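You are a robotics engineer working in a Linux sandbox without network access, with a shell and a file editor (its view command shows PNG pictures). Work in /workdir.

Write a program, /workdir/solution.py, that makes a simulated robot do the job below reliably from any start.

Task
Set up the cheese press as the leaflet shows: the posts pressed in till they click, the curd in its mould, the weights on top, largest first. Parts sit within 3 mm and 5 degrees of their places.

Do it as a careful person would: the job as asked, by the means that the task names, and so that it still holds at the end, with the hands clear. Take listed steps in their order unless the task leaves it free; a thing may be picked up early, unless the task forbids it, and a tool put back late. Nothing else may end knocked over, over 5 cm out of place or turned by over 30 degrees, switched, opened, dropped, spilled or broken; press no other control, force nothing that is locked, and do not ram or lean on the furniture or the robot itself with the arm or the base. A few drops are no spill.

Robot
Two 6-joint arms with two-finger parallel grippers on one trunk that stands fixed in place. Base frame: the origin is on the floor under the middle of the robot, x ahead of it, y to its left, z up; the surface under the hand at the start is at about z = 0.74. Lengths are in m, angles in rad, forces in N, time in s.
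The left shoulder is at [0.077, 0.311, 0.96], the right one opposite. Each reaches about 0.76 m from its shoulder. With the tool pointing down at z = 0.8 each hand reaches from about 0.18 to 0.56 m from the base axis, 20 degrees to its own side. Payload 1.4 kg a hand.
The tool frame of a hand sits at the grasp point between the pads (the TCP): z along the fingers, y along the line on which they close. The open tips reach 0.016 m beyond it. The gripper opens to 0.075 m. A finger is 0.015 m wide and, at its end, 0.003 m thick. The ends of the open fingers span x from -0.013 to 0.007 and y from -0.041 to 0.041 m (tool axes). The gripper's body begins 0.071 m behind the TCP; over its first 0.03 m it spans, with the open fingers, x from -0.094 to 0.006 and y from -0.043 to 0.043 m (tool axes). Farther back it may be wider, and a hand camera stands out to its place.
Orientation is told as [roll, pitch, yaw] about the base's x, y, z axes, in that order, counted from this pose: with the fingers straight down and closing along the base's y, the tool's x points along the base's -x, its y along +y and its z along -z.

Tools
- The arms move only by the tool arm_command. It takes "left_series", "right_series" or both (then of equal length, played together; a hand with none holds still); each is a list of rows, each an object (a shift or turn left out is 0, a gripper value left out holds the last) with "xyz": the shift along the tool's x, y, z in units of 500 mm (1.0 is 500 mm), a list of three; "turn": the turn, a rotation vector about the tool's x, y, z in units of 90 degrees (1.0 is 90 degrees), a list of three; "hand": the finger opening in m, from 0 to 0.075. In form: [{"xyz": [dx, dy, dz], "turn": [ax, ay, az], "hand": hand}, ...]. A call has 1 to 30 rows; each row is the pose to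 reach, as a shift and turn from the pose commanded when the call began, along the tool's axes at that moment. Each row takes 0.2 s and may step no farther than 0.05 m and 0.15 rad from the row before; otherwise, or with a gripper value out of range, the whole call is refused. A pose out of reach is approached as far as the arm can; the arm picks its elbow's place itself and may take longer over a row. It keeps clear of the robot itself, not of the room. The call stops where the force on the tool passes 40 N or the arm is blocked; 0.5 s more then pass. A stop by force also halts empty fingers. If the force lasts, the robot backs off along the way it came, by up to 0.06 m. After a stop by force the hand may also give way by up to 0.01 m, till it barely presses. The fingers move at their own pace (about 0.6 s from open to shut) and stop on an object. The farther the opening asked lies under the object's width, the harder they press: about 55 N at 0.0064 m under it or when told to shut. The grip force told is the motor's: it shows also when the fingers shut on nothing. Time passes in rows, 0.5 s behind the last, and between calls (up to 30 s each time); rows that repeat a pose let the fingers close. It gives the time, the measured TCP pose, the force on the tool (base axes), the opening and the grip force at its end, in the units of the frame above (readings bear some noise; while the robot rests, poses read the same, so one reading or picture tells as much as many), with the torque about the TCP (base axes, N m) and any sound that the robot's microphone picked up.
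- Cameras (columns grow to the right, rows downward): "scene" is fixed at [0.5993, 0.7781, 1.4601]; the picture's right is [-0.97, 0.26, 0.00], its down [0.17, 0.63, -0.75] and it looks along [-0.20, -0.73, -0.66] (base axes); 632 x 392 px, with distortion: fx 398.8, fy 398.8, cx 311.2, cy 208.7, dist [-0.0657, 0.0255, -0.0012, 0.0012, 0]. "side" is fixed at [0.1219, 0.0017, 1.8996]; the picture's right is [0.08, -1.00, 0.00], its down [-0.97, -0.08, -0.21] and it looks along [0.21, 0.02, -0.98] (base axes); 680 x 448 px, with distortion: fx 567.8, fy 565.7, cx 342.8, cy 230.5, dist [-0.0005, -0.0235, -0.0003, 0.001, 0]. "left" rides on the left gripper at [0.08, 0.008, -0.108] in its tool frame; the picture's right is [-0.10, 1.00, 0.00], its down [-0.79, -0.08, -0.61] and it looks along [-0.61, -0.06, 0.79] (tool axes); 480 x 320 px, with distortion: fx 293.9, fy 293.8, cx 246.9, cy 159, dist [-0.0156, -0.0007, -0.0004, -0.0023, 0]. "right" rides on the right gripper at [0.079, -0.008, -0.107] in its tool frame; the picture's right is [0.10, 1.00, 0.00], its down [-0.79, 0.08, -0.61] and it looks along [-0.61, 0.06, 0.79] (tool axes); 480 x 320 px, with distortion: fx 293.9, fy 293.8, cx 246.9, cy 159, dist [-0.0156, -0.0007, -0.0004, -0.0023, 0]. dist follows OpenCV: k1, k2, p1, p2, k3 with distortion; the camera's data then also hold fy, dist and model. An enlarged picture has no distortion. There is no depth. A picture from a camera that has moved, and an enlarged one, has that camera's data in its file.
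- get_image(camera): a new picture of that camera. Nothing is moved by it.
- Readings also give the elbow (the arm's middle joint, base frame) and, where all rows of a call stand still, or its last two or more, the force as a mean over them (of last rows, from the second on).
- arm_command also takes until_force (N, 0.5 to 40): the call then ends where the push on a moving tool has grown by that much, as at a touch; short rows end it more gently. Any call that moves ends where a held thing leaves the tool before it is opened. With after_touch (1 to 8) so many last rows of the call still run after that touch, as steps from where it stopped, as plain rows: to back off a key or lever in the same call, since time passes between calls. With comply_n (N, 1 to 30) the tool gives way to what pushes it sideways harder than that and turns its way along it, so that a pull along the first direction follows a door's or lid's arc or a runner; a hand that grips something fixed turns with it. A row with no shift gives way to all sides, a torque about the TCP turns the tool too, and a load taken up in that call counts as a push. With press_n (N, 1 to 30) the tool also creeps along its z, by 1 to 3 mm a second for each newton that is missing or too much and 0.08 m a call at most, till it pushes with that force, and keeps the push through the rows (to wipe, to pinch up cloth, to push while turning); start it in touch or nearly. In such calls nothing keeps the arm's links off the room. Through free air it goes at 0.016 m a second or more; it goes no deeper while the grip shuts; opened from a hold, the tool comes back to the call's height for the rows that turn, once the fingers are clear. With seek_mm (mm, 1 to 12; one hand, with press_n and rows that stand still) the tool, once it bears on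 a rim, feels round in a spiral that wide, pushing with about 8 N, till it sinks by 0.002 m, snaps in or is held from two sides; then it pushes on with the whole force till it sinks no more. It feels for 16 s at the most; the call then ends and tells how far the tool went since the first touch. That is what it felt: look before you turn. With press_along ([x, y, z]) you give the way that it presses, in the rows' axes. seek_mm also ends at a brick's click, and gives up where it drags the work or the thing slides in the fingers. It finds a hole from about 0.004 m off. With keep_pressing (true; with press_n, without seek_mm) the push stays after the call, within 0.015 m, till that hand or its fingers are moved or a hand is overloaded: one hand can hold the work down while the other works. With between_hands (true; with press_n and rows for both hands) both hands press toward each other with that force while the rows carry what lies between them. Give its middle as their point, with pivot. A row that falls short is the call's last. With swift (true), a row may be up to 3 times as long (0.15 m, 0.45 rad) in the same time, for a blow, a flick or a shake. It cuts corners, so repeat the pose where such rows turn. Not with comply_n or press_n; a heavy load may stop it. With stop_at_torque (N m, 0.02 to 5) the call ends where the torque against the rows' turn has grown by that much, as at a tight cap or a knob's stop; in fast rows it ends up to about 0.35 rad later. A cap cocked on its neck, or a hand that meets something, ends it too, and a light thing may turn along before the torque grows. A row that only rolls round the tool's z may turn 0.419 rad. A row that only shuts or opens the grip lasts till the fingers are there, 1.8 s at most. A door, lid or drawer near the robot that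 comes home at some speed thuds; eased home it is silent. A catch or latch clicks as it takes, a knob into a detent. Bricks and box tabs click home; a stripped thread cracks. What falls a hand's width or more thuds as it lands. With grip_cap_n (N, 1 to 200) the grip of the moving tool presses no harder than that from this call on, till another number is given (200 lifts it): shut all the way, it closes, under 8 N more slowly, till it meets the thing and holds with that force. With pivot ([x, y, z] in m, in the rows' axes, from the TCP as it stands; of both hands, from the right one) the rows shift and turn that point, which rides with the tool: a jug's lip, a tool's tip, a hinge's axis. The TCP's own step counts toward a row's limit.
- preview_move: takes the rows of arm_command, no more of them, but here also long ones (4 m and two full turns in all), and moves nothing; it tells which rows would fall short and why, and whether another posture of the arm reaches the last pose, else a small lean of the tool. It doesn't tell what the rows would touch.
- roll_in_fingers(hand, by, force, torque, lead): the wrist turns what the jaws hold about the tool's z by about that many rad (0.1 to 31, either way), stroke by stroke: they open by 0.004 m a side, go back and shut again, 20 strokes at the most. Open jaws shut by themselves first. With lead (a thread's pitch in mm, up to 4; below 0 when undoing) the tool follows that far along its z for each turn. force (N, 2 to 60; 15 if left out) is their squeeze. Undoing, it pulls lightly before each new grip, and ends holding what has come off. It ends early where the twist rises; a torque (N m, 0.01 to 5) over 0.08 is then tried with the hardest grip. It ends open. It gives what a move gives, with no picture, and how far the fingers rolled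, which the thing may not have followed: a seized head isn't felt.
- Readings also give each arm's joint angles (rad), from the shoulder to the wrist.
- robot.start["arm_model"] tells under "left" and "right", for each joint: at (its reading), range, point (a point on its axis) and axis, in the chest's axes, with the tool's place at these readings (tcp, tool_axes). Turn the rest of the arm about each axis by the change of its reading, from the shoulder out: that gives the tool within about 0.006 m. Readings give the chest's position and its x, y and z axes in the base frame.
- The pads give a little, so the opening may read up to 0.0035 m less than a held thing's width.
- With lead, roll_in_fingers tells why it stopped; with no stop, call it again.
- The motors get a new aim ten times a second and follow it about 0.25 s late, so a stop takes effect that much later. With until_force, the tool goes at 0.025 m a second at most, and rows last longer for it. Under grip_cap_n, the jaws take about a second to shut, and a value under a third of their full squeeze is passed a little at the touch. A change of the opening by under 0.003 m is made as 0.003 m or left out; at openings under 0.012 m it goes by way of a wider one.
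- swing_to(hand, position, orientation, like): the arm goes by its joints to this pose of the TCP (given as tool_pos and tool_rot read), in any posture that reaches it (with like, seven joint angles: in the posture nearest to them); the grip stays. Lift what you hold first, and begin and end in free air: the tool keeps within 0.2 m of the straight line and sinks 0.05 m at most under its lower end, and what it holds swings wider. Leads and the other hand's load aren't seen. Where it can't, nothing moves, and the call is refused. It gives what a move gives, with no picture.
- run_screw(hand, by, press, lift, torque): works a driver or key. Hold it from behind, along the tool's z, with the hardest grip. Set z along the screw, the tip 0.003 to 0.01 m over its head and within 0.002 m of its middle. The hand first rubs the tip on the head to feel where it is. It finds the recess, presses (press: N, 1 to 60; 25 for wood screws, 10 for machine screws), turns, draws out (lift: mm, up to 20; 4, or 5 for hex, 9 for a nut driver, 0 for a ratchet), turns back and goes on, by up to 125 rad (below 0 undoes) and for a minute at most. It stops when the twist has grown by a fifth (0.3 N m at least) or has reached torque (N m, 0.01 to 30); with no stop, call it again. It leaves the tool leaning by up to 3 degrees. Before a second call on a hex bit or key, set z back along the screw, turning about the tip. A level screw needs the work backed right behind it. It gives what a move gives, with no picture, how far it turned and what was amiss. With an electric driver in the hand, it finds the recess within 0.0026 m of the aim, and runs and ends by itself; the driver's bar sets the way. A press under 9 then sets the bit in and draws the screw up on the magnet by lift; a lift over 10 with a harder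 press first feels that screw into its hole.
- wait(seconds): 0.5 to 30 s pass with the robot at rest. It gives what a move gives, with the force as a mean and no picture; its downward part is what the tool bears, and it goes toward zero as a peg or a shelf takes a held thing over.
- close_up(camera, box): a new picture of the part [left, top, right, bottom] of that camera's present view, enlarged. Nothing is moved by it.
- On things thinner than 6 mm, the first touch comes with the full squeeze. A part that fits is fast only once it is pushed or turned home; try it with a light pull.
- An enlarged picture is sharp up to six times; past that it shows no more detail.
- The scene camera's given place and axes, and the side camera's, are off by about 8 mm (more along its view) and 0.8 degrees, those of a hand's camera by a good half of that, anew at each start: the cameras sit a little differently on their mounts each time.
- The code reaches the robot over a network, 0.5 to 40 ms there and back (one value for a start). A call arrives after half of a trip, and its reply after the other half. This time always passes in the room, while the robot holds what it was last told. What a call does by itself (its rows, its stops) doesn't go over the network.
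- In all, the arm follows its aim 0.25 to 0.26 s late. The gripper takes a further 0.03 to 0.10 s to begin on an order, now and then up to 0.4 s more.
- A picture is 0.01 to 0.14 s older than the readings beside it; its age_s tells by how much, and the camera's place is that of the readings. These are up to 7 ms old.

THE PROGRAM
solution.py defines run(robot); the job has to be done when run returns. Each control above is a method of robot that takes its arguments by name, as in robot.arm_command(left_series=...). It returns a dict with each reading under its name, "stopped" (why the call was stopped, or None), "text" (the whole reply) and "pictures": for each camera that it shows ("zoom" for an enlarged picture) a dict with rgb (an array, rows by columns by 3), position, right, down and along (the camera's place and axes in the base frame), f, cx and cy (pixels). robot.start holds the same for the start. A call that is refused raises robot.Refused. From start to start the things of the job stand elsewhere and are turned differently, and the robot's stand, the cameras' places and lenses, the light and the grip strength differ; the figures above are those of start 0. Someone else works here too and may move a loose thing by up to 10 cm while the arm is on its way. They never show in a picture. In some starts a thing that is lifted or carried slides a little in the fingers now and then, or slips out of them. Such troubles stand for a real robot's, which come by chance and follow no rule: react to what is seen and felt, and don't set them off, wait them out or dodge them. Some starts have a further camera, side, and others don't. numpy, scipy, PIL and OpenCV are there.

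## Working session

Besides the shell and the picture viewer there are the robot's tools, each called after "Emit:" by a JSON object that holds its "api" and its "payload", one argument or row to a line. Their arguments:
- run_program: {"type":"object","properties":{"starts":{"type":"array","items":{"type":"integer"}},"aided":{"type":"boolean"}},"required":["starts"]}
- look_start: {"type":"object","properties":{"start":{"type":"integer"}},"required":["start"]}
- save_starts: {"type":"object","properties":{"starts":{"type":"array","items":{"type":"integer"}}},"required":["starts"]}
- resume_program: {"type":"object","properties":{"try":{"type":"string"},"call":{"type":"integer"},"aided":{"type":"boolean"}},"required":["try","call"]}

Start 0 reads:
t: 0.0
left_tool_pos: [0.2668, 0.4583, 1.0066]
left_tool_rot: [0.009, 0.0, 0.0]
left_force: [-1.0, 0.2, -0.9]
left_wrist_torque: [0.02, 0.04, -0.01]
left_gripper_width: 0.075
left_finger_force: 0.1
left_joint angles: [-0.559, 0.093, 0.0, 1.623, 1.421, 1.578, -0.559]
left_elbow: [0.0979, 0.324, 1.223]
right_tool_pos: [0.2918, -0.1624, 1.0215]
right_tool_rot: [0.004, 0.002, 0.0]
right_force: [0.6, -0.1, -0.1]
right_wrist_torque: [0.01, 0.01, -0.02]
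right_gripper_width: 0.075
right_finger_force: 0.1
right_joint angles: [0.461, 0.148, 0.0, 1.499, 1.492, 1.567, 0.461]
right_elbow: [0.113, -0.2738, 1.2208]
chest position: [-0.0, -0.0001, 0.9598]
chest axes: [[1.0, 0.0004, 0.0], [-0.0004, 1.0, 0.0], [0.0, 0.0, 1.0]]
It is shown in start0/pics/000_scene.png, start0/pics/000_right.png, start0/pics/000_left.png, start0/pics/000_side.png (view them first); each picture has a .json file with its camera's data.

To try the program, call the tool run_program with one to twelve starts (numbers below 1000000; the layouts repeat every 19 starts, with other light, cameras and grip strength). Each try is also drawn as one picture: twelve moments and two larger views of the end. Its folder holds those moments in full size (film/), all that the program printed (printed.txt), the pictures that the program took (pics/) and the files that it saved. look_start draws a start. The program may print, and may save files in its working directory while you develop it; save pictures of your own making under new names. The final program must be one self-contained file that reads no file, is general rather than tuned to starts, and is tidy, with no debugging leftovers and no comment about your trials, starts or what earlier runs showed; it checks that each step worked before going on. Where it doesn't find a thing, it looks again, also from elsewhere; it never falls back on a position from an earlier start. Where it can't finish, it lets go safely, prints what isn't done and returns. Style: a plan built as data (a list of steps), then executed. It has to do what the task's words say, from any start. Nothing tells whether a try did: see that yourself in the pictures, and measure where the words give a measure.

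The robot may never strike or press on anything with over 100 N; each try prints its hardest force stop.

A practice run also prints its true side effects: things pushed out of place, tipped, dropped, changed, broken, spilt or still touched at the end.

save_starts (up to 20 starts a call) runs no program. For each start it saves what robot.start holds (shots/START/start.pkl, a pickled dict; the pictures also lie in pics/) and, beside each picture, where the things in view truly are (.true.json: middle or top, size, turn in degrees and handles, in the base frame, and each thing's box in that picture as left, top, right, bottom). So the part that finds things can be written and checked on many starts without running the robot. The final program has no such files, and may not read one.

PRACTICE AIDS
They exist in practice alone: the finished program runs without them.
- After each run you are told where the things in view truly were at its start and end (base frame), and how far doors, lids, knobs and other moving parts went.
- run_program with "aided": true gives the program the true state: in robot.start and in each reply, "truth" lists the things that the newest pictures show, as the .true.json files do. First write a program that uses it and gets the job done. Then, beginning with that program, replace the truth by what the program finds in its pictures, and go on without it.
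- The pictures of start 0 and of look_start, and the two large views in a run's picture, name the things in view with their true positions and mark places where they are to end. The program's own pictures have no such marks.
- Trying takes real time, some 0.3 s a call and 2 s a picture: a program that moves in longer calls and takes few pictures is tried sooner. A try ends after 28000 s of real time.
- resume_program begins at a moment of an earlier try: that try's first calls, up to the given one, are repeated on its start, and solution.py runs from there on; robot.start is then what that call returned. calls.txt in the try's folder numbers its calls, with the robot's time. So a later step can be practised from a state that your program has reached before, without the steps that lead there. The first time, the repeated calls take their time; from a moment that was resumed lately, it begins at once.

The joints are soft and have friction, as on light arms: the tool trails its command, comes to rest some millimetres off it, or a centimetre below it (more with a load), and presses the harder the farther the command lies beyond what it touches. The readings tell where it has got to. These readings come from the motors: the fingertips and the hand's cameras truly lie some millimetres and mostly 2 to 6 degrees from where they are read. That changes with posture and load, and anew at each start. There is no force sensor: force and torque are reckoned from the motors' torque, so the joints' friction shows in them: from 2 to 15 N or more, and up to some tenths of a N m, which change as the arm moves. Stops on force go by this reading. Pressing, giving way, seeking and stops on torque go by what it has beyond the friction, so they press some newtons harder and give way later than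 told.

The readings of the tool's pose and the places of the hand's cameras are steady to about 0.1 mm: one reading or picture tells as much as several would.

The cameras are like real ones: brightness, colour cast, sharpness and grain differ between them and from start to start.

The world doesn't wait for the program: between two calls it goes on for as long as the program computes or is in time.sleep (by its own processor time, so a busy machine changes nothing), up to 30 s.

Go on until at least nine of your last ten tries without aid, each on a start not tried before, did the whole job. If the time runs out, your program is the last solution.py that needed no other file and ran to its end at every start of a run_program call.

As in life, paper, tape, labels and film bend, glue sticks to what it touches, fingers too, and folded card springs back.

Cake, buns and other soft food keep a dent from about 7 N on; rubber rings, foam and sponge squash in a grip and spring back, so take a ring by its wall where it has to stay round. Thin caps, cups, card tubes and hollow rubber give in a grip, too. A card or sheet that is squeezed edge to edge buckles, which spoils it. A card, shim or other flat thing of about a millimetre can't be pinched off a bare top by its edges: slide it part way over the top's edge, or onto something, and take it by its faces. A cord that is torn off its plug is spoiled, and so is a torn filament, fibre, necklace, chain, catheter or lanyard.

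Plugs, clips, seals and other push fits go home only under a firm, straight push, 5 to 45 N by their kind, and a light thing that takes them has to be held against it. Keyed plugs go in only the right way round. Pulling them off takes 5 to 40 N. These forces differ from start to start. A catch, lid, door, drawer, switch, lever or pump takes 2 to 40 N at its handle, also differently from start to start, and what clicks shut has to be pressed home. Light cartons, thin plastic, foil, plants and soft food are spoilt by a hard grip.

```bash
cd /workdir; ls -laR . | head -50; cat start0/pics/*.json; nproc; free -g; python3 -c "import numpy, scipy, cv2, PIL, sys; print(sys.version, numpy.__version__, scipy.__version__, cv2.__version__, PIL.__version__)"
```

```text
.:
total 16
drwxr-xr-x  4 agent agent 4096 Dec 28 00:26 .
drwxr-xr-x 22 root  root  4096 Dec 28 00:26 ..
drwxr-xr-x  2 agent agent 4096 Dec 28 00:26 pics
drwxr-xr-x  3 agent agent 4096 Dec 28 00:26 start0

./pics:
total 8
drwxr-xr-x 2 agent agent 4096 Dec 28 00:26 .
drwxr-xr-x 4 agent agent 4096 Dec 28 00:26 ..

./start0:
total 12
drwxr-xr-x 3 agent agent 4096 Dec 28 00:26 .
drwxr-xr-x 4 agent agent 4096 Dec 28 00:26 ..
drwxr-xr-x 2 agent agent 4096 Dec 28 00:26 pics

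./start0/pics:
total 1328
drwxr-xr-x 2 agent agent   4096 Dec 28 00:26 .
drwxr-xr-x 3 agent agent   4096 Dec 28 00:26 ..
-rw-r--r-- 1 agent agent    280 Jan  1  1970 000_left.json
-rw-r--r-- 1 agent agent 230213 Jan  1  1970 000_left.png
-rw-r--r-- 1 agent agent    279 Jan  1  1970 000_right.json
-rw-r--r-- 1 agent agent 220522 Jan  1  1970 000_right.png
-rw-r--r-- 1 agent agent    277 Jan  1  1970 000_scene.json
-rw-r--r-- 1 agent agent 440452 Jan  1  1970 000_scene.png
-rw-r--r-- 1 agent agent    275 Jan  1  1970 000_side.json
-rw-r--r-- 1 agent agent 435515 Jan  1  1970 000_side.png
{"position": [0.1877, 0.4654, 1.1155], "right": [0.0969, 0.9952, 0.0094], "down": [0.7876, -0.0824, 0.6108], "along": [0.6086, -0.0518, -0.7918], "f": 293.9, "cx": 246.9, "cy": 159.0, "fy": 293.8, "dist": [-0.0156, -0.0007, -0.0004, -0.0023, 0], "model": "radial", "age_s": 0.044}{"position": [0.2122, -0.172, 1.1289], "right": [-0.0982, 0.9952, 0.0047], "down": [0.7886, 0.0749, 0.6104], "along": [0.6071, 0.0637, -0.7921], "f": 293.9, "cx": 246.9, "cy": 159.0, "fy": 293.8, "dist": [-0.0156, -0.0007, -0.0004, -0.0023, 0], "model": "radial", "age_s": 0.035}{"position": [0.5993, 0.7781, 1.4601], "right": [-0.9654, 0.2608, 0.0], "down": [0.1715, 0.6349, -0.7533], "along": [-0.1965, -0.7272, -0.6577], "f": 398.8, "cx": 311.2, "cy": 208.7, "fy": 398.8, "dist": [-0.0657, 0.0255, -0.0012, 0.0012, 0], "model": "radial", "age_s": 0.099}{"position": [0.1219, 0.0017, 1.8996], "right": [0.0798, -0.9968, 0.0], "down": [-0.9747, -0.078, -0.2093], "along": [0.2087, 0.0167, -0.9778], "f": 567.8, "cx": 342.8, "cy": 230.5, "fy": 565.7, "dist": [-0.0005, -0.0235, -0.0003, 0.001, 0], "model": "radial", "age_s": 0.09}2
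               total        used        free      shared  buff/cache   available
Mem:               3           0           3           0           0           3
Swap:              0           0           0
3.13.15 (main, Aug  5 2026, 12:25:43) [GCC 15.3.0] 2.3.5 1.16.1 4.12.0 12.3.0
```

View /workdir/start0/pics/000_scene.png

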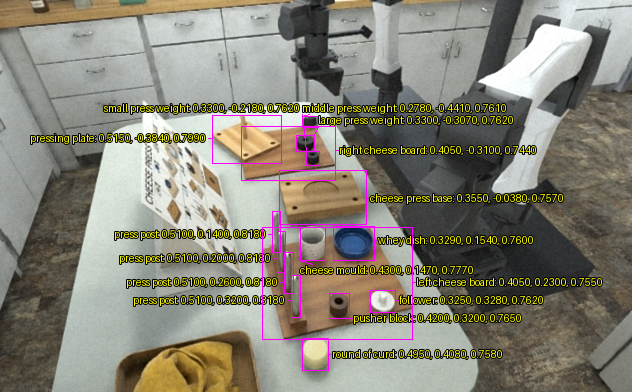

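View /workdir/start0/pics/000_side.png

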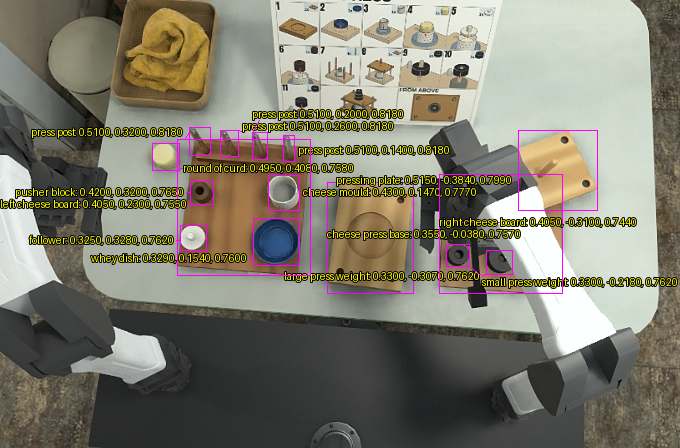

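View /workdir/start0/pics/000_left.png

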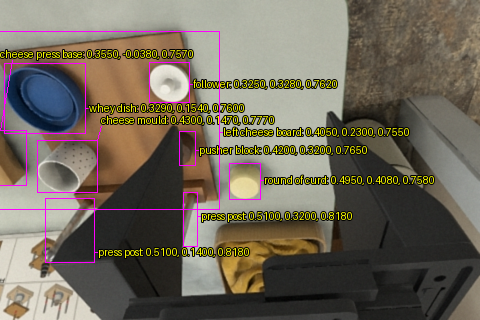

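View /workdir/start0/pics/000_right.png

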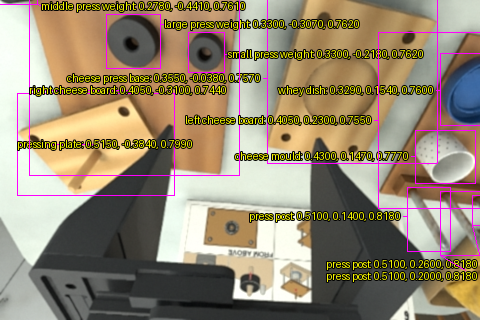

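Emit:
{"api": "save_starts", "payload": {
  "starts": [0,1,2,3,4,5,6,7,8,9,10,11,12,13,14,15,16,17,18,19]
}}

```text
shots/0: start.pkl, pics/000_scene.true.json, pics/000_right.true.json, pics/000_left.true.json, pics/000_side.true.json
shots/1: start.pkl, pics/000_scene.true.json, pics/000_right.true.json, pics/000_left.true.json, pics/000_side.true.json
shots/2: start.pkl, pics/000_scene.true.json, pics/000_right.true.json, pics/000_left.true.json, pics/000_side.true.json
shots/3: start.pkl, pics/000_scene.true.json, pics/000_right.true.json, pics/000_left.true.json, pics/000_side.true.json
shots/4: start.pkl, pics/000_scene.true.json, pics/000_right.true.json, pics/000_left.true.json, pics/000_side.true.json
shots/5: start.pkl, pics/000_scene.true.json, pics/000_right.true.json, pics/000_left.true.json, pics/000_side.true.json
shots/6: start.pkl, pics/000_scene.true.json, pics/000_right.true.json, pics/000_left.true.json, pics/000_side.true.json
shots/7: start.pkl, pics/000_scene.true.json, pics/000_right.true.json, pics/000_left.true.json, pics/000_side.true.json
shots/8: start.pkl, pics/000_scene.true.json, pics/000_right.true.json, pics/000_left.true.json, pics/000_side.true.json
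shots/9: start.pkl, pics/000_scene.true.json, pics/000_right.true.json, pics/000_left.true.json, pics/000_side.true.json
shots/10: start.pkl, pics/000_scene.true.json, pics/000_right.true.json, pics/000_left.true.json, pics/000_side.true.json
shots/11: start.pkl, pics/000_scene.true.json, pics/000_right.true.json, pics/000_left.true.json, pics/000_side.true.json
shots/12: start.pkl, pics/000_scene.true.json, pics/000_right.true.json, pics/000_left.true.json, pics/000_side.true.json
shots/13: start.pkl, pics/000_scene.true.json, pics/000_right.true.json, pics/000_left.true.json, pics/000_side.true.json
shots/14: start.pkl, pics/000_scene.true.json, pics/000_right.true.json, pics/000_left.true.json, pics/000_side.true.json
shots/15: start.pkl, pics/000_scene.true.json, pics/000_right.true.json, pics/000_left.true.json, pics/000_side.true.json
shots/16: start.pkl, pics/000_scene.true.json, pics/000_right.true.json, pics/000_left.true.json, pics/000_side.true.json
shots/17: start.pkl, pics/000_scene.true.json, pics/000_right.true.json, pics/000_left.true.json, pics/000_side.true.json
shots/18: start.pkl, pics/000_scene.true.json, pics/000_right.true.json, pics/000_left.true.json, pics/000_side.true.json
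shots/19: start.pkl, pics/000_scene.true.json, pics/000_right.true.json, pics/000_left.true.json, pics/000_side.true.json
```

```bash
cd /workdir; ls shots/0 shots/0/pics; cat shots/0/pics/000_scene.true.json; python3 -c "
import pickle
d=pickle.load(open('shots/0/start.pkl','rb'))
for k,v in d.items():
    if k=='pictures':
        for c,p in v.items():
            print(c,{kk:(vv.shape if kk=='rgb' else vv) for kk,vv in p.items()})
    else: print(k,':',v)
"
```

```text
shots/0:
pics
start.pkl

shots/0/pics:
000_left.json
000_left.png
000_left.true.json
000_right.json
000_right.png
000_right.true.json
000_scene.json
000_scene.png
000_scene.true.json
000_side.json
000_side.png
000_side.true.json
{"time_s": 0.0, "things": [{"name": "cheese press base", "centre": [0.355, -0.038, 0.757], "size": [0.21, 0.15, 0.035], "yaw": 177.0, "tilt": 0, "foot_top_z": [0.74, 0.775], "box": [279, 170, 366, 224]}, {"name": "whey dish", "centre": [0.329, 0.154, 0.76], "size": [0.095, 0.095, 0.022], "yaw": 76.0, "tilt": 0, "foot_top_z": [0.749, 0.771], "box": [333, 226, 374, 260]}, {"name": "cheese mould", "centre": [0.43, 0.147, 0.777], "size": [0.059, 0.059, 0.056], "yaw": -90.0, "tilt": 0, "foot_top_z": [0.749, 0.805], "box": [300, 227, 325, 260]}, {"name": "round of curd", "centre": [0.495, 0.408, 0.758], "size": [0.05, 0.05, 0.037], "yaw": 69.0, "tilt": 0, "foot_top_z": [0.74, 0.777], "box": [302, 338, 328, 370]}, {"name": "follower", "centre": [0.325, 0.328, 0.762], "size": [0.051, 0.051, 0.027], "yaw": -54.0, "tilt": 0, "foot_top_z": [0.749, 0.776], "box": [370, 290, 395, 312]}, {"name": "pusher block", "centre": [0.42, 0.32, 0.765], "size": [0.04, 0.038, 0.032], "yaw": -103.0, "tilt": 0, "foot_top_z": [0.749, 0.781], "box": [329, 293, 349, 318]}, {"name": "pressing plate", "centre":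 [0.515, -0.384, 0.799], "size": [0.2, 0.14, 0.1], "yaw": 116.0, "tilt": 0, "foot_top_z": [0.749, 0.849], "box": [212, 115, 281, 163]}, {"name": "large press weight", "centre": [0.33, -0.307, 0.762], "size": [0.058, 0.058, 0.026], "yaw": -90.0, "tilt": 0, "foot_top_z": [0.749, 0.775], "box": [296, 135, 314, 151]}, {"name": "middle press weight", "centre": [0.278, -0.441, 0.761], "size": [0.05, 0.05, 0.027], "yaw": 25.0, "tilt": 19, "foot_top_z": [0.737, 0.785], "box": [302, 116, 317, 127]}, {"name": "small press weight", "centre": [0.33, -0.218, 0.762], "size": [0.042, 0.042, 0.027], "yaw": -90.0, "tilt": 0, "foot_top_z": [0.749, 0.776], "box": [306, 151, 319, 165]}, {"name": "press post", "centre": [0.51, 0.32, 0.818], "size": [0.014, 0.014, 0.139], "yaw": -90.0, "tilt": 0, "foot_top_z": [0.749, 0.888], "box": [291, 275, 300, 317]}, {"name": "press post", "centre": [0.51, 0.26, 0.818], "size": [0.014, 0.014, 0.139], "yaw": -90.0, "tilt": 0, "foot_top_z": [0.749, 0.888], "box": [284, 252, 293, 293]}, {"name": "press post", "centre": [0.51, 0.2, 0.818], "size": [0.014, 0.014, 0.139], "yaw": -90.0, "tilt": 0, "foot_top_z": [0.749, 0.888], "box": [277, 231, 285, 272]}, {"name": "press post", "centre": [0.51, 0.14, 0.818], "size": [0.014, 0.014, 0.139], "yaw": -90.0, "tilt": 0, "foot_top_z": [0.749, 0.888], "box": [272, 211, 280, 252]}, {"name": "right cheese board", "centre": [0.405, -0.31, 0.744], "size": [0.25, 0.28, 0.009], "yaw": -90.0, "tilt": 0, "foot_top_z": [0.74, 0.749], "box": [241, 126, 335, 180]}, {"name": "left cheese board", "centre": [0.405, 0.23, 0.755], "size": [0.25, 0.28, 0.031], "yaw": -90.0, "tilt": 0, "foot_top_z": [0.74, 0.771], "box": [262, 227, 412, 339]}]}stopped : None
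text : t: 0.0
left_tool_pos: [0.2668, 0.4583, 1.0066]
left_tool_rot: [0.009, 0.0, 0.0]
left_force: [-1.0, 0.2, -0.9]
left_wrist_torque: [0.02, 0.04, -0.01]
left_gripper_width: 0.075
left_finger_force: 0.1
left_joint angles: [-0.559, 0.093, 0.0, 1.623, 1.421, 1.578, -0.559]
left_elbow: [0.0979, 0.324, 1.223]
right_tool_pos: [0.2918, -0.1624, 1.0215]
right_tool_rot: [0.004, 0.002, 0.0]
right_force: [0.6, -0.1, -0.1]
right_wrist_torque: [0.01, 0.01, -0.02]
right_gripper_width: 0.075
right_finger_force: 0.1
right_joint angles: [0.461, 0.148, 0.0, 1.499, 1.492, 1.567, 0.461]
right_elbow: [0.113, -0.2738, 1.2208]
chest position: [-0.0, -0.0001, 0.9598]
chest axes: [[1.0, 0.0004, 0.0], [-0.0004, 1.0, 0.0], [0.0, 0.0, 1.0]]
t : 0.0
left_tool_pos : [0.2668, 0.4583, 1.0066]
left_tool_rot : [0.009, 0.0, 0.0]
left_force : [-1.0, 0.2, -0.9]
left_wrist_torque : [0.02, 0.04, -0.01]
left_gripper_width : 0.075
left_finger_force : 0.1
left_joint angles : [-0.559, 0.093, 0.0, 1.623, 1.421, 1.578, -0.559]
left_elbow : [0.0979, 0.324, 1.223]
right_tool_pos : [0.2918, -0.1624, 1.0215]
right_tool_rot : [0.004, 0.002, 0.0]
right_force : [0.6, -0.1, -0.1]
right_wrist_torque : [0.01, 0.01, -0.02]
right_gripper_width : 0.075
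right_finger_force : 0.1
right_joint angles : [0.461, 0.148, 0.0, 1.499, 1.492, 1.567, 0.461]
right_elbow : [0.113, -0.2738, 1.2208]
chest position : [-0.0, -0.0001, 0.9598]
chest axes : [[1.0, 0.0004, 0.0], [-0.0004, 1.0, 0.0], [0.0, 0.0, 1.0]]
scene {'position': array([0.5993, 0.7781, 1.4601]), 'right': array([-0.9654,  0.2608,  0.    ]), 'down': array([ 0.1715,  0.6349, -0.7533]), 'along': array([-0.1965, -0.7272, -0.6577]), 'f': 398.8, 'cx': 311.2, 'cy': 208.7, 'fy': 398.8, 'dist': array([-0.0657,  0.0255, -0.0012,  0.0012,  0.    ]), 'model': 'radial', 'age_s': 0.099, 'rgb': (392, 632, 3)}
right {'position': array([ 0.2122, -0.172 ,  1.1289]), 'right': array([-0.0982,  0.9952,  0.0047]), 'down': array([0.7886, 0.0749, 0.6104]), 'along': array([ 0.6071,  0.0637, -0.7921]), 'f': 293.9, 'cx': 246.9, 'cy': 159.0, 'fy': 293.8, 'dist': array([-0.0156, -0.0007, -0.0004, -0.0023,  0.    ]), 'model': 'radial', 'age_s': 0.035, 'rgb': (320, 480, 3)}
left {'position': array([0.1877, 0.4654, 1.1155]), 'right': array([0.0969, 0.9952, 0.0094]), 'down': array([ 0.7876, -0.0824,  0.6108]), 'along': array([ 0.6086, -0.0518, -0.7918]), 'f': 293.9, 'cx': 246.9, 'cy': 159.0, 'fy': 293.8, 'dist': array([-0.0156, -0.0007, -0.0004, -0.0023,  0.    ]), 'model': 'radial', 'age_s': 0.044, 'rgb': (320, 480, 3)}
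side {'position': array([1.2190e-01, 1.7000e-03, 1.8996e+00]), 'right': array([ 0.0798, -0.9968,  0.    ]), 'down': array([-0.9747, -0.078 , -0.2093]), 'along': array([ 0.2087,  0.0167, -0.9778]), 'f': 567.8, 'cx': 342.8, 'cy': 230.5, 'fy': 565.7, 'dist': array([-0.0005, -0.0235, -0.0003,  0.001 ,  0.    ]), 'model': 'radial', 'age_s': 0.09, 'rgb': (448, 680, 3)}
arm_model : {'left': {'at': [-0.55781, 0.0932, 0.0, 1.62263, 1.42087, 1.57848, -0.55798], 'range': [[-2.58309, 3.01942], [-1.53589, 2.05949], [0.0, 0.0], [0.03491, 3.05433], [-1.53589, 1.53589], [0.03491, 3.10669], [-2.05949, 2.05949]], 'point': [[0.06, 0.3, -0.0409], [0.077, 0.3106, 0.0], [0.077, 0.3106, 0.0], [0.0978, 0.3236, 0.2629], [0.3108, 0.4565, 0.2868], [0.3446, 0.4776, 0.213], [0.3111, 0.457, 0.1775]], 'axis': [[0.0, 0.0, -1.0], [-0.5294, 0.8484, 0.0], [0.0, 0.0, 0.0], [-0.5294, 0.8484, 0.0], [-0.5294, 0.8484, 0.0], [0.8484, 0.5294, 0.0048], [0.0, -0.0091, 1.0]], 'slides': [False, False, False, False, False, False, False], 'tcp': [0.2671, 0.4582, 0.0465], 'tool_axes': [[-1.0, 0.0001, 0.0], [0.0001, 1.0, 0.0091], [0.0, 0.0091, -1.0]]}, 'right': {'at': [0.46024, 0.14888, 0.0, 1.50011, 1.49243, 1.56643, 0.46042], 'range': [[-2.58309, 3.01942], [-1.53589, 2.05949], [0.0, 0.0], [0.03491, 3.05433], [-1.53589, 1.53589], [0.03491, 3.10669], [-2.05949, 2.05949]], 'point': [[0.06, -0.3, -0.0409], [0.0779, -0.2911, 0.0], [0.0779, -0.2911, 0.0], [0.113, -0.2737, 0.2611], [0.336, -0.1631, 0.3017], [0.3715, -0.1456, 0.2278], [0.336, -0.163, 0.1924]], 'axis': [[0.0, 0.0, 1.0], [-0.4442, 0.8959, 0.0], [0.0, 0.0, 0.0], [-0.4442, 0.8959, 0.0], [-0.4442, 0.8959, 0.0], [-0.8959, -0.4442, -0.0002], [-0.0017, 0.004, -1.0]], 'slides': [False, False, False, False, False, False, False], 'tcp': [0.2918, -0.1625, 0.0615], 'tool_axes':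 [[-1.0, 0.0001, 0.0017], [0.0001, 1.0, 0.004], [-0.0017, 0.004, -1.0]]}}
```

```bash
cd /workdir; cat > tools_layout.py <<'E'
import json,glob,pickle,numpy as np
for s in range(20):
    th={}
    for c in ['scene','side','left','right']:
        try: d=json.load(open(f'shots/{s}/pics/000_{c}.true.json'))
        except: continue
        for t in d['things']:
            th[(t['name'],tuple(t['centre']))]=t
    st=pickle.load(open(f'shots/{s}/start.pkl','rb'))
    print('==',s,list(st['pictures']),st['left_tool_pos'],st['right_tool_pos'],st['chest position'],st['pictures']['scene']['position'], st['pictures']['scene']['rgb'].shape, st['pictures']['scene']['f'])
    for k,t in sorted(th.items()):
        print('  %-22s'%t['name'],t['centre'],t['size'],t['yaw'],t['tilt'],t['foot_top_z'])
E
python3 tools_layout.py | head -190
```

```text
== 0 ['scene', 'right', 'left', 'side'] [0.2668, 0.4583, 1.0066] [0.2918, -0.1624, 1.0215] [-0.0, -0.0001, 0.9598] [0.5993 0.7781 1.4601] (392, 632, 3) 398.8
  cheese mould           [0.43, 0.147, 0.777] [0.059, 0.059, 0.056] -90.0 0 [0.749, 0.805]
  cheese press base      [0.355, -0.038, 0.757] [0.21, 0.15, 0.035] 177.0 0 [0.74, 0.775]
  follower               [0.325, 0.328, 0.762] [0.051, 0.051, 0.027] -54.0 0 [0.749, 0.776]
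  large press weight     [0.33, -0.307, 0.762] [0.058, 0.058, 0.026] -90.0 0 [0.749, 0.775]
  left cheese board      [0.405, 0.23, 0.755] [0.25, 0.28, 0.031] -90.0 0 [0.74, 0.771]
  middle press weight    [0.278, -0.441, 0.761] [0.05, 0.05, 0.027] 25.0 19 [0.737, 0.785]
  press post             [0.51, 0.14, 0.818] [0.014, 0.014, 0.139] -90.0 0 [0.749, 0.888]
  press post             [0.51, 0.2, 0.818] [0.014, 0.014, 0.139] -90.0 0 [0.749, 0.888]
  press post             [0.51, 0.26, 0.818] [0.014, 0.014, 0.139] -90.0 0 [0.749, 0.888]
  press post             [0.51, 0.32, 0.818] [0.014, 0.014, 0.139] -90.0 0 [0.749, 0.888]
  pressing plate         [0.515, -0.384, 0.799] [0.2, 0.14, 0.1] 116.0 0 [0.749, 0.849]
  pusher block           [0.42, 0.32, 0.765] [0.04, 0.038, 0.032] -103.0 0 [0.749, 0.781]
  right cheese board     [0.405, -0.31, 0.744] [0.25, 0.28, 0.009] -90.0 0 [0.74, 0.749]
  round of curd          [0.495, 0.408, 0.758] [0.05, 0.05, 0.037] 69.0 0 [0.74, 0.777]
  small press weight     [0.33, -0.218, 0.762] [0.042, 0.042, 0.027] -90.0 0 [0.749, 0.776]
  whey dish              [0.329, 0.154, 0.76] [0.095, 0.095, 0.022] 76.0 0 [0.749, 0.771]
== 1 ['scene', 'right', 'left', 'side'] [0.3218, 0.2725, 0.9667] [0.3228, -0.09, 0.9666] [-0.0, 0.0, 0.96] [ 1.1389 -0.0948  1.442 ] (392, 632, 3) 436.5
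  cheese mould           [0.381, 0.248, 0.777] [0.059, 0.059, 0.056] -93.0 0 [0.749, 0.805]
  cheese press base      [0.284, 0.072, 0.757] [0.21, 0.15, 0.035] 159.0 0 [0.74, 0.775]
  follower               [0.273, 0.418, 0.762] [0.051, 0.051, 0.027] -10.0 0 [0.749, 0.776]
  large press weight     [0.213, -0.237, 0.76] [0.058, 0.058, 0.026] -152.0 14 [0.737, 0.782]
  left cheese board      [0.361, 0.332, 0.755] [0.25, 0.28, 0.031] -93.0 0 [0.74, 0.771]
  middle press weight    [0.245, -0.33, 0.762] [0.05, 0.05, 0.027] -82.0 0 [0.749, 0.776]
  press post             [0.46, 0.236, 0.818] [0.014, 0.014, 0.139] -93.0 0 [0.749, 0.888]
  press post             [0.464, 0.296, 0.818] [0.014, 0.014, 0.139] -93.0 0 [0.749, 0.888]
  press post             [0.467, 0.356, 0.818] [0.014, 0.014, 0.139] -93.0 0 [0.749, 0.888]
  press post             [0.471, 0.416, 0.818] [0.014, 0.014, 0.139] -93.0 0 [0.749, 0.888]
  pressing plate         [0.441, -0.311, 0.799] [0.2, 0.14, 0.1] -60.0 0 [0.749, 0.849]
  pusher block           [0.379, 0.326, 0.765] [0.04, 0.038, 0.032] -179.0 0 [0.749, 0.781]
  right cheese board     [0.363, -0.215, 0.744] [0.25, 0.28, 0.009] -90.0 0 [0.74, 0.749]
  round of curd          [0.48, 0.508, 0.758] [0.05, 0.05, 0.037] -87.0 0 [0.74, 0.777]
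  small press weight     [0.276, -0.138, 0.762] [0.042, 0.042, 0.027] 39.0 0 [0.749, 0.776]
  whey dish              [0.277, 0.272, 0.76] [0.095, 0.095, 0.022] -93.0 0 [0.749, 0.771]
== 2 ['scene', 'right', 'left', 'side'] [0.2564, 0.4704, 0.9658] [0.3095, -0.1265, 1.0061] [-0.0001, 0.0001, 0.9599] [ 0.9108 -0.3699  1.6683] (392, 632, 3) 378.3
  cheese mould           [0.53, 0.197, 0.777] [0.059, 0.059, 0.056] -90.0 0 [0.749, 0.805]
  cheese press base      [0.43, -0.002, 0.757] [0.21, 0.15, 0.035] -76.0 0 [0.74, 0.775]
  follower               [0.399, 0.37, 0.762] [0.051, 0.051, 0.027] -13.0 0 [0.749, 0.776]
  large press weight     [0.426, -0.27, 0.762] [0.058, 0.058, 0.026] -89.0 0 [0.749, 0.775]
  left cheese board      [0.505, 0.28, 0.755] [0.25, 0.28, 0.031] -90.0 0 [0.74, 0.771]
  middle press weight    [0.356, -0.376, 0.761] [0.05, 0.05, 0.027] -11.0 20 [0.738, 0.783]
  press post             [0.61, 0.19, 0.818] [0.014, 0.014, 0.139] -90.0 0 [0.749, 0.888]
  press post             [0.61, 0.25, 0.818] [0.014, 0.014, 0.139] -90.0 0 [0.749, 0.888]
  press post             [0.61, 0.31, 0.818] [0.014, 0.014, 0.139] -90.0 0 [0.749, 0.888]
  press post             [0.61, 0.37, 0.818] [0.014, 0.014, 0.139] -90.0 0 [0.749, 0.888]
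  pressing plate         [0.581, -0.349, 0.799] [0.2, 0.14, 0.1] 177.0 0 [0.749, 0.849]
  pusher block           [0.525, 0.259, 0.765] [0.04, 0.038, 0.032] 2.0 0 [0.749, 0.781]
  right cheese board     [0.501, -0.271, 0.744] [0.25, 0.28, 0.009] -89.0 0 [0.74, 0.749]
  round of curd          [0.531, 0.385, 0.767] [0.05, 0.05, 0.037] 40.0 0 [0.749, 0.786]
  small press weight     [0.424, -0.181, 0.762] [0.042, 0.042, 0.027] -89.0 0 [0.749, 0.776]
  whey dish              [0.425, 0.215, 0.76] [0.095, 0.095, 0.022] -90.0 0 [0.749, 0.771]
== 3 ['scene', 'right', 'left', 'side'] [0.2852, 0.4271, 0.964] [0.3333, -0.2109, 0.9668] [-0.0002, -0.0001, 0.9601] [ 0.8686 -0.2533  1.6793] (392, 632, 3) 462.0
  cheese mould           [0.43, 0.097, 0.777] [0.059, 0.059, 0.056] -90.0 0 [0.749, 0.805]
  cheese press base      [0.359, -0.107, 0.757] [0.21, 0.15, 0.035] -119.0 0 [0.74, 0.775]
  follower               [0.322, 0.287, 0.762] [0.051, 0.051, 0.027] 14.0 0 [0.749, 0.776]
  large press weight     [0.245, -0.432, 0.758] [0.058, 0.058, 0.026] 71.0 11 [0.738, 0.778]
  left cheese board      [0.405, 0.18, 0.755] [0.25, 0.28, 0.031] -90.0 0 [0.74, 0.771]
  middle press weight    [0.329, -0.47, 0.762] [0.05, 0.05, 0.027] -91.0 0 [0.749, 0.776]
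  press post             [0.51, 0.09, 0.818] [0.014, 0.014, 0.139] -90.0 0 [0.749, 0.888]
  press post             [0.51, 0.15, 0.818] [0.014, 0.014, 0.139] -90.0 0 [0.749, 0.888]
  press post             [0.51, 0.21, 0.818] [0.014, 0.014, 0.139] -90.0 0 [0.749, 0.888]
  press post             [0.51, 0.27, 0.818] [0.014, 0.014, 0.139] -90.0 0 [0.749, 0.888]
  pressing plate         [0.468, -0.383, 0.799] [0.2, 0.14, 0.1] -91.0 0 [0.749, 0.849]
  pusher block           [0.413, 0.188, 0.765] [0.04, 0.038, 0.032] 149.0 0 [0.749, 0.781]
  right cheese board     [0.406, -0.382, 0.744] [0.25, 0.28, 0.009] -91.0 0 [0.74, 0.749]
  round of curd          [0.49, 0.322, 0.764] [0.05, 0.05, 0.037] 174.0 15 [0.738, 0.789]
  small press weight     [0.333, -0.288, 0.762] [0.042, 0.042, 0.027] -91.0 0 [0.749, 0.776]
  whey dish              [0.325, 0.115, 0.76] [0.095, 0.095, 0.022] -90.0 0 [0.749, 0.771]
== 4 ['scene', 'right', 'left', 'side'] [0.2411, 0.4927, 1.0269] [0.3224, -0.0883, 0.9654] [-0.0001, -0.0, 0.9598] [ 0.7829 -0.2316  1.7022] (392, 632, 3) 450.1
  cheese mould           [0.38, 0.197, 0.777] [0.059, 0.059, 0.056] -90.0 0 [0.749, 0.805]
  cheese press base      [0.363, 0.017, 0.757] [0.21, 0.15, 0.035] -100.0 0 [0.74, 0.775]
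  cheese press leaflet   [0.645, -0.03, 0.873] [0.42, 0.193, 0.265] -81.0 0 [0.74, 1.005]
  follower               [0.24, 0.373, 0.762] [0.051, 0.051, 0.027] -170.0 0 [0.749, 0.776]
  large press weight     [0.264, -0.31, 0.762] [0.058, 0.058, 0.026] 81.0 0 [0.749, 0.775]
  middle press weight    [0.266, -0.393, 0.76] [0.05, 0.05, 0.027] -113.0 18 [0.738, 0.783]
  press post             [0.46, 0.19, 0.818] [0.014, 0.014, 0.139] -90.0 0 [0.749, 0.888]
  press post             [0.46, 0.25, 0.818] [0.014, 0.014, 0.139] -90.0 0 [0.749, 0.888]
  press post             [0.46, 0.31, 0.818] [0.014, 0.014, 0.139] -90.0 0 [0.749, 0.888]
  press post             [0.46, 0.37, 0.818] [0.014, 0.014, 0.139] -90.0 0 [0.749, 0.888]
  pressing plate         [0.417, -0.26, 0.799] [0.2, 0.14, 0.1] -90.0 0 [0.749, 0.849]
  pusher block           [0.367, 0.334, 0.765] [0.04, 0.038, 0.032] -85.0 0 [0.749, 0.781]
  right cheese board     [0.355, -0.26, 0.744] [0.25, 0.28, 0.009] -90.0 0 [0.74, 0.749]
  round of curd          [0.488, 0.455, 0.758] [0.05, 0.05, 0.037] -121.0 0 [0.74, 0.777]
  small press weight     [0.28, -0.168, 0.762] [0.042, 0.042, 0.027] -90.0 0 [0.749, 0.776]
  whey dish              [0.261, 0.223, 0.76] [0.095, 0.095, 0.022] 47.0 0 [0.749, 0.771]
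== 5 ['scene', 'right', 'left', 'side'] [0.2312, 0.4928, 1.0216] [0.3168, -0.097, 0.9666] [-0.0002, 0.0, 0.9601] [0.2504 0.583  1.6832] (392, 632, 3) 393.8
  cheese mould           [0.53, 0.24, 0.777] [0.059, 0.059, 0.056] -90.0 0 [0.749, 0.805]
  cheese press base      [0.44, 0.047, 0.757] [0.21, 0.15, 0.035] -107.0 0 [0.74, 0.775]
  follower               [0.395, 0.406, 0.762] [0.051, 0.051, 0.027] 23.0 0 [0.749, 0.776]
  large press weight     [0.45, -0.231, 0.762] [0.058, 0.058, 0.026] -72.0 0 [0.749, 0.775]
  left cheese board      [0.506, 0.323, 0.755] [0.25, 0.28, 0.031] -90.0 0 [0.74, 0.771]
  middle press weight    [0.347, -0.292, 0.758] [0.05, 0.05, 0.027] 154.0 11 [0.738, 0.777]
  press post             [0.61, 0.233, 0.818] [0.014, 0.014, 0.139] -90.0 0 [0.749, 0.888]
  press post             [0.611, 0.293, 0.818] [0.014, 0.014, 0.139] -90.0 0 [0.749, 0.888]
  press post             [0.611, 0.353, 0.818] [0.014, 0.014, 0.139] -90.0 0 [0.749, 0.888]
  press post             [0.611, 0.413, 0.818] [0.014, 0.014, 0.139] -90.0 0 [0.749, 0.888]
  pressing plate         [0.568, -0.229, 0.799] [0.2, 0.14, 0.1] -84.0 0 [0.749, 0.849]
  pusher block           [0.531, 0.328, 0.765] [0.04, 0.038, 0.032] -90.0 0 [0.749, 0.781]
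  right cheese board     [0.507, -0.235, 0.744] [0.25, 0.28, 0.009] -84.0 0 [0.74, 0.749]
  round of curd          [0.576, 0.495, 0.758] [0.05, 0.05, 0.037] 1.0 0 [0.74, 0.777]
  small press weight     [0.423, -0.151, 0.762] [0.042, 0.042, 0.027] -84.0 0 [0.749, 0.776]
  whey dish              [0.425, 0.258, 0.76] [0.095, 0.095, 0.022] -90.0 0 [0.749, 0.771]
== 6 ['scene', 'right', 'left', 'side'] [0.249, 0.4823, 0.9653] [0.2613, -0.0814, 0.9944] [0.0, -0.0001, 0.96] [ 0.2124 -0.6155  1.508 ] (392, 632, 3) 371.4
  cheese mould           [0.53, 0.197, 0.777] [0.059, 0.059, 0.056] -90.0 0 [0.749, 0.805]
  cheese press base      [0.525, 0.01, 0.757] [0.21, 0.15, 0.035] -90.0 0 [0.74, 0.775]
  follower               [0.453, 0.378, 0.762] [0.051, 0.051, 0.027] -179.0 0 [0.749, 0.776]
  large press weight     [0.437, -0.257, 0.762] [0.058, 0.058, 0.026] -91.0 0 [0.749, 0.775]
  left cheese board      [0.505, 0.28, 0.755] [0.25, 0.28, 0.031] -90.0 0 [0.74, 0.771]
  middle press weight    [0.348, -0.322, 0.758] [0.05, 0.05, 0.027] -140.0 12 [0.738, 0.778]
  press post             [0.61, 0.19, 0.818] [0.014, 0.014, 0.139] -90.0 0 [0.749, 0.888]
  press post             [0.61, 0.25, 0.818] [0.014, 0.014, 0.139] -90.0 0 [0.749, 0.888]
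  press post             [0.61, 0.31, 0.818] [0.014, 0.014, 0.139] -90.0 0 [0.749, 0.888]
  press post             [0.61, 0.37, 0.818] [0.014, 0.014, 0.139] -90.0 0 [0.749, 0.888]
  pressing plate         [0.574, -0.262, 0.799] [0.2, 0.14, 0.1] -91.0 0 [0.749, 0.849]
  pusher block           [0.518, 0.269, 0.765] [0.04, 0.038, 0.032] 149.0 0 [0.749, 0.781]
  right cheese board     [0.512, -0.261, 0.744] [0.25, 0.28, 0.009] -91.0 0 [0.74, 0.749]
  round of curd          [0.53, 0.422, 0.764] [0.05, 0.05, 0.037] -112.0 15 [0.737, 0.79]
  small press weight     [0.439, -0.168, 0.762] [0.042, 0.042, 0.027] -91.0 0 [0.749, 0.776]
  whey dish              [0.374, 0.139, 0.758] [0.095, 0.095, 0.022] 160.0 9 [0.738, 0.778]
== 7 ['scene', 'right', 'left', 'side'] [0.246, 0.482, 1.0156] [0.3229, -0.0844, 0.9651] [-0.0001, 0.0, 0.96] [ 1.1158 -0.0265  1.5521] (392, 632, 3) 446.1
  cheese mould           [0.43, 0.197, 0.777] [0.059, 0.059, 0.056] -90.0 0 [0.749, 0.805]
  cheese press base      [0.425, 0.01, 0.757] [0.21, 0.15, 0.035] -90.0 0 [0.74, 0.775]
  follower               [0.294, 0.394, 0.762] [0.051, 0.051, 0.027] 139.0 0 [0.749, 0.776]
  large press weight     [0.297, -0.271, 0.762] [0.058, 0.058, 0.026] -132.0 0 [0.749, 0.775]
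  left cheese board      [0.405, 0.28, 0.755] [0.25, 0.28, 0.031] -90.0 0 [0.74, 0.771]
  middle press weight    [0.319, -0.377, 0.762] [0.05, 0.05, 0.027] -67.0 0 [0.749, 0.776]
  press post             [0.51, 0.19, 0.818] [0.014, 0.014, 0.139] -90.0 0 [0.749, 0.888]
  press post             [0.51, 0.25, 0.818] [0.014, 0.014, 0.139] -90.0 0 [0.749, 0.888]
  press post             [0.51, 0.31, 0.818] [0.014, 0.014, 0.139] -90.0 0 [0.749, 0.888]
  press post             [0.51, 0.37, 0.818] [0.014, 0.014, 0.139] -90.0 0 [0.749, 0.888]
  pressing plate         [0.506, -0.341, 0.799] [0.2, 0.14, 0.1] -112.0 0 [0.749, 0.849]
  pusher block           [0.418, 0.268, 0.765] [0.04, 0.038, 0.032] 87.0 0 [0.749, 0.781]
  right cheese board     [0.416, -0.262, 0.744] [0.25, 0.28, 0.009] -89.0 0 [0.74, 0.749]
  round of curd          [0.517, 0.457, 0.758] [0.05, 0.05, 0.037] 70.0 0 [0.74, 0.777]
  small press weight     [0.327, -0.128, 0.76] [0.042, 0.042, 0.027] 82.0 20 [0.739, 0.78]
  whey dish              [0.279, 0.196, 0.76] [0.095, 0.095, 0.022] -143.0 0 [0.749, 0.771]
== 8 ['scene', 'right', 'left', 'side'] [0.2916, 0.163, 1.0049] [0.3041, -0.1358, 0.9665] [0.0, 0.0, 0.96] [ 1.1283 -0.5188  1.9106] (392, 632, 3) 498.6
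  cheese mould           [0.48, 0.197, 0.777] [0.059, 0.059, 0.056] -90.0 0 [0.749, 0.805]
  cheese press base      [0.411, 0.008, 0.757] [0.21, 0.15, 0.035] 88.0 0 [0.74, 0.775]
  follower               [0.422, 0.381, 0.762] [0.051, 0.051, 0.027] 115.0 0 [0.749, 0.776]
  large press weight     [0.383, -0.26, 0.762] [0.058, 0.058, 0.026] -92.0 0 [0.749, 0.775]
  left cheese board      [0.455, 0.28, 0.755] [0.25, 0.28, 0.031] -90.0 0 [0.74, 0.771]
  middle press weight    [0.318, -0.362, 0.762] [0.05, 0.05, 0.027] 31.0 0 [0.749, 0.776]
  press post             [0.56, 0.19, 0.818] [0.014, 0.014, 0.139] -90.0 0 [0.749, 0.888]
  press post             [0.56, 0.25, 0.818] [0.014, 0.014, 0.139] -90.0 0 [0.749, 0.888]
  press post             [0.56, 0.31, 0.818] [0.014, 0.014, 0.139] -90.0 0 [0.749, 0.888]
  press post             [0.56, 0.37, 0.818] [0.014, 0.014, 0.139] -90.0 0 [0.749, 0.888]
  pressing plate         [0.562, -0.335, 0.799] [0.2, 0.14, 0.1] -152.0 0 [0.749, 0.849]
  pusher block           [0.303, 0.418, 0.761] [0.04, 0.038, 0.032] -49.0 16 [0.74, 0.782]
  right cheese board     [0.458, -0.265, 0.744] [0.25, 0.28, 0.009] -92.0 0 [0.74, 0.749]
  round of curd          [0.508, 0.418, 0.764] [0.05, 0.05, 0.037] 19.0 18 [0.737, 0.792]
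  small press weight     [0.374, -0.183, 0.762] [0.042, 0.042, 0.027] 138.0 0 [0.749, 0.776]
  whey dish              [0.347, 0.212, 0.76] [0.095, 0.095, 0.022] -5.0 0 [0.749, 0.771]
== 9 ['scene', 'right', 'left', 'side'] [0.2787, 0.1836, 1.0236] [0.2642, -0.0648, 0.967] [-0.0, 0.0001, 0.9601] [ 0.9621 -0.4624  1.442 ] (392, 632, 3) 433.3
  cheese mould           [0.383, 0.344, 0.777] [0.059, 0.059, 0.056] -123.0 0 [0.749, 0.805]
  cheese press base      [0.298, 0.077, 0.757] [0.21, 0.15, 0.035] -84.0 0 [0.74, 0.775]
  follower               [0.27, 0.383, 0.762] [0.051, 0.051, 0.027] 27.0 0 [0.749, 0.776]
  large press weight     [0.268, -0.194, 0.762] [0.058, 0.058, 0.026] 146.0 0 [0.749, 0.775]
  left cheese board      [0.355, 0.33, 0.755] [0.25, 0.28, 0.031] -90.0 0 [0.74, 0.771]
  middle press weight    [0.205, -0.288, 0.76] [0.05, 0.05, 0.027] 117.0 17 [0.737, 0.783]
  press post             [0.46, 0.24, 0.818] [0.014, 0.014, 0.139] -90.0 0 [0.749, 0.888]
  press post             [0.46, 0.3, 0.818] [0.014, 0.014, 0.139] -90.0 0 [0.749, 0.888]
  press post             [0.46, 0.36, 0.818] [0.014, 0.014, 0.139] -90.0 0 [0.749, 0.888]
  press post             [0.46, 0.42, 0.818] [0.014, 0.014, 0.139] -90.0 0 [0.749, 0.888]
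  pressing plate         [0.433, -0.307, 0.799] [0.2, 0.14, 0.1] 114.0 0 [0.749, 0.849]
  pusher block           [0.196, 0.381, 0.761] [0.04, 0.038, 0.032] -104.0 15 [0.739, 0.782]
  right cheese board     [0.355, -0.21, 0.744] [0.25, 0.28, 0.009] -90.0 0 [0.74, 0.749]
  round of curd          [0.471, 0.503, 0.758] [0.05, 0.05, 0.037] -109.0 0 [0.74, 0.777]
  small press weight     [0.27, -0.075, 0.759] [0.042, 0.042, 0.027] 95.0 19 [0.739, 0.78]
  whey dish              [0.239, 0.26, 0.76] [0.095, 0.095, 0.022] -12.0 0 [0.749, 0.771]
== 10 ['scene', 'right', 'left', 'side'] [0.2337, 0.4996, 1.0309] [0.2597, -0.0813, 0.9896] [0.0001, 0.0, 0.9601] [-0.0566 -1.3971  1.7491] (392, 632, 3) 514.6
  cheese mould           [0.453, 0.271, 0.777] [0.059, 0.059, 0.056] -176.0 0 [0.749, 0.805]
  cheese press base      [0.437, 0.054, 0.757] [0.21, 0.15, 0.035] 152.0 0 [0.74, 0.775]
  follower               [0.337, 0.416, 0.762] [0.051, 0.051, 0.027] 12.0 0 [0.749, 0.776]
  large press weight     [0.341, -0.224, 0.762] [0.058, 0.058, 0.026] 17.0 0 [0.749, 0.775]
  left cheese board      [0.455, 0.33, 0.755] [0.25, 0.28, 0.031] -90.0 0 [0.74, 0.771]
  middle press weight    [0.32, -0.311, 0.762] [0.05, 0.05, 0.027] -35.0 0 [0.749, 0.776]
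  press post             [0.56, 0.24, 0.818] [0.014, 0.014, 0.139] -90.0 0 [0.749, 0.888]
  press post             [0.56, 0.3, 0.818] [0.014, 0.014, 0.139] -90.0 0 [0.749, 0.888]
  press post             [0.56, 0.36, 0.818] [0.014, 0.014, 0.139] -90.0 0 [0.749, 0.888]
  press post             [0.56, 0.42, 0.818] [0.014, 0.014, 0.139] -90.0 0 [0.749, 0.888]
  pressing plate         [0.56, -0.284, 0.799] [0.2, 0.14, 0.1] 63.0 0 [0.749, 0.849]
  pusher block           [0.48, 0.335, 0.765] [0.04, 0.038, 0.032] -90.0 0 [0.749, 0.781]
  right cheese board     [0.455, -0.21, 0.744] [0.25, 0.28, 0.009] -90.0 0 [0.74, 0.749]
  round of curd          [0.546, 0.511, 0.758] [0.05, 0.05, 0.037] -68.0 0 [0.74, 0.777]
  small press weight     [0.384, -0.143, 0.762] [0.042, 0.042, 0.027] -102.0 0 [0.749, 0.776]
  whey dish              [0.346, 0.27, 0.76] [0.095, 0.095, 0.022] 110.0 0 [0.749, 0.771]
== 11 ['scene', 'right', 'left', 'side'] [0.251, 0.4782, 0.9969] [0.3176, -0.102, 0.9665] [0.0001, -0.0001, 0.96] [1.1761 0.1923 1.5268] (392, 632, 3) 444.2
  cheese mould           [0.496, 0.212, 0.777] [0.059, 0.059, 0.056] -41.0 0 [0.749, 0.805]
  cheese press base      [0.456, 0.015, 0.757] [0.21, 0.15, 0.035] 102.0 0 [0.74, 0.775]
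```

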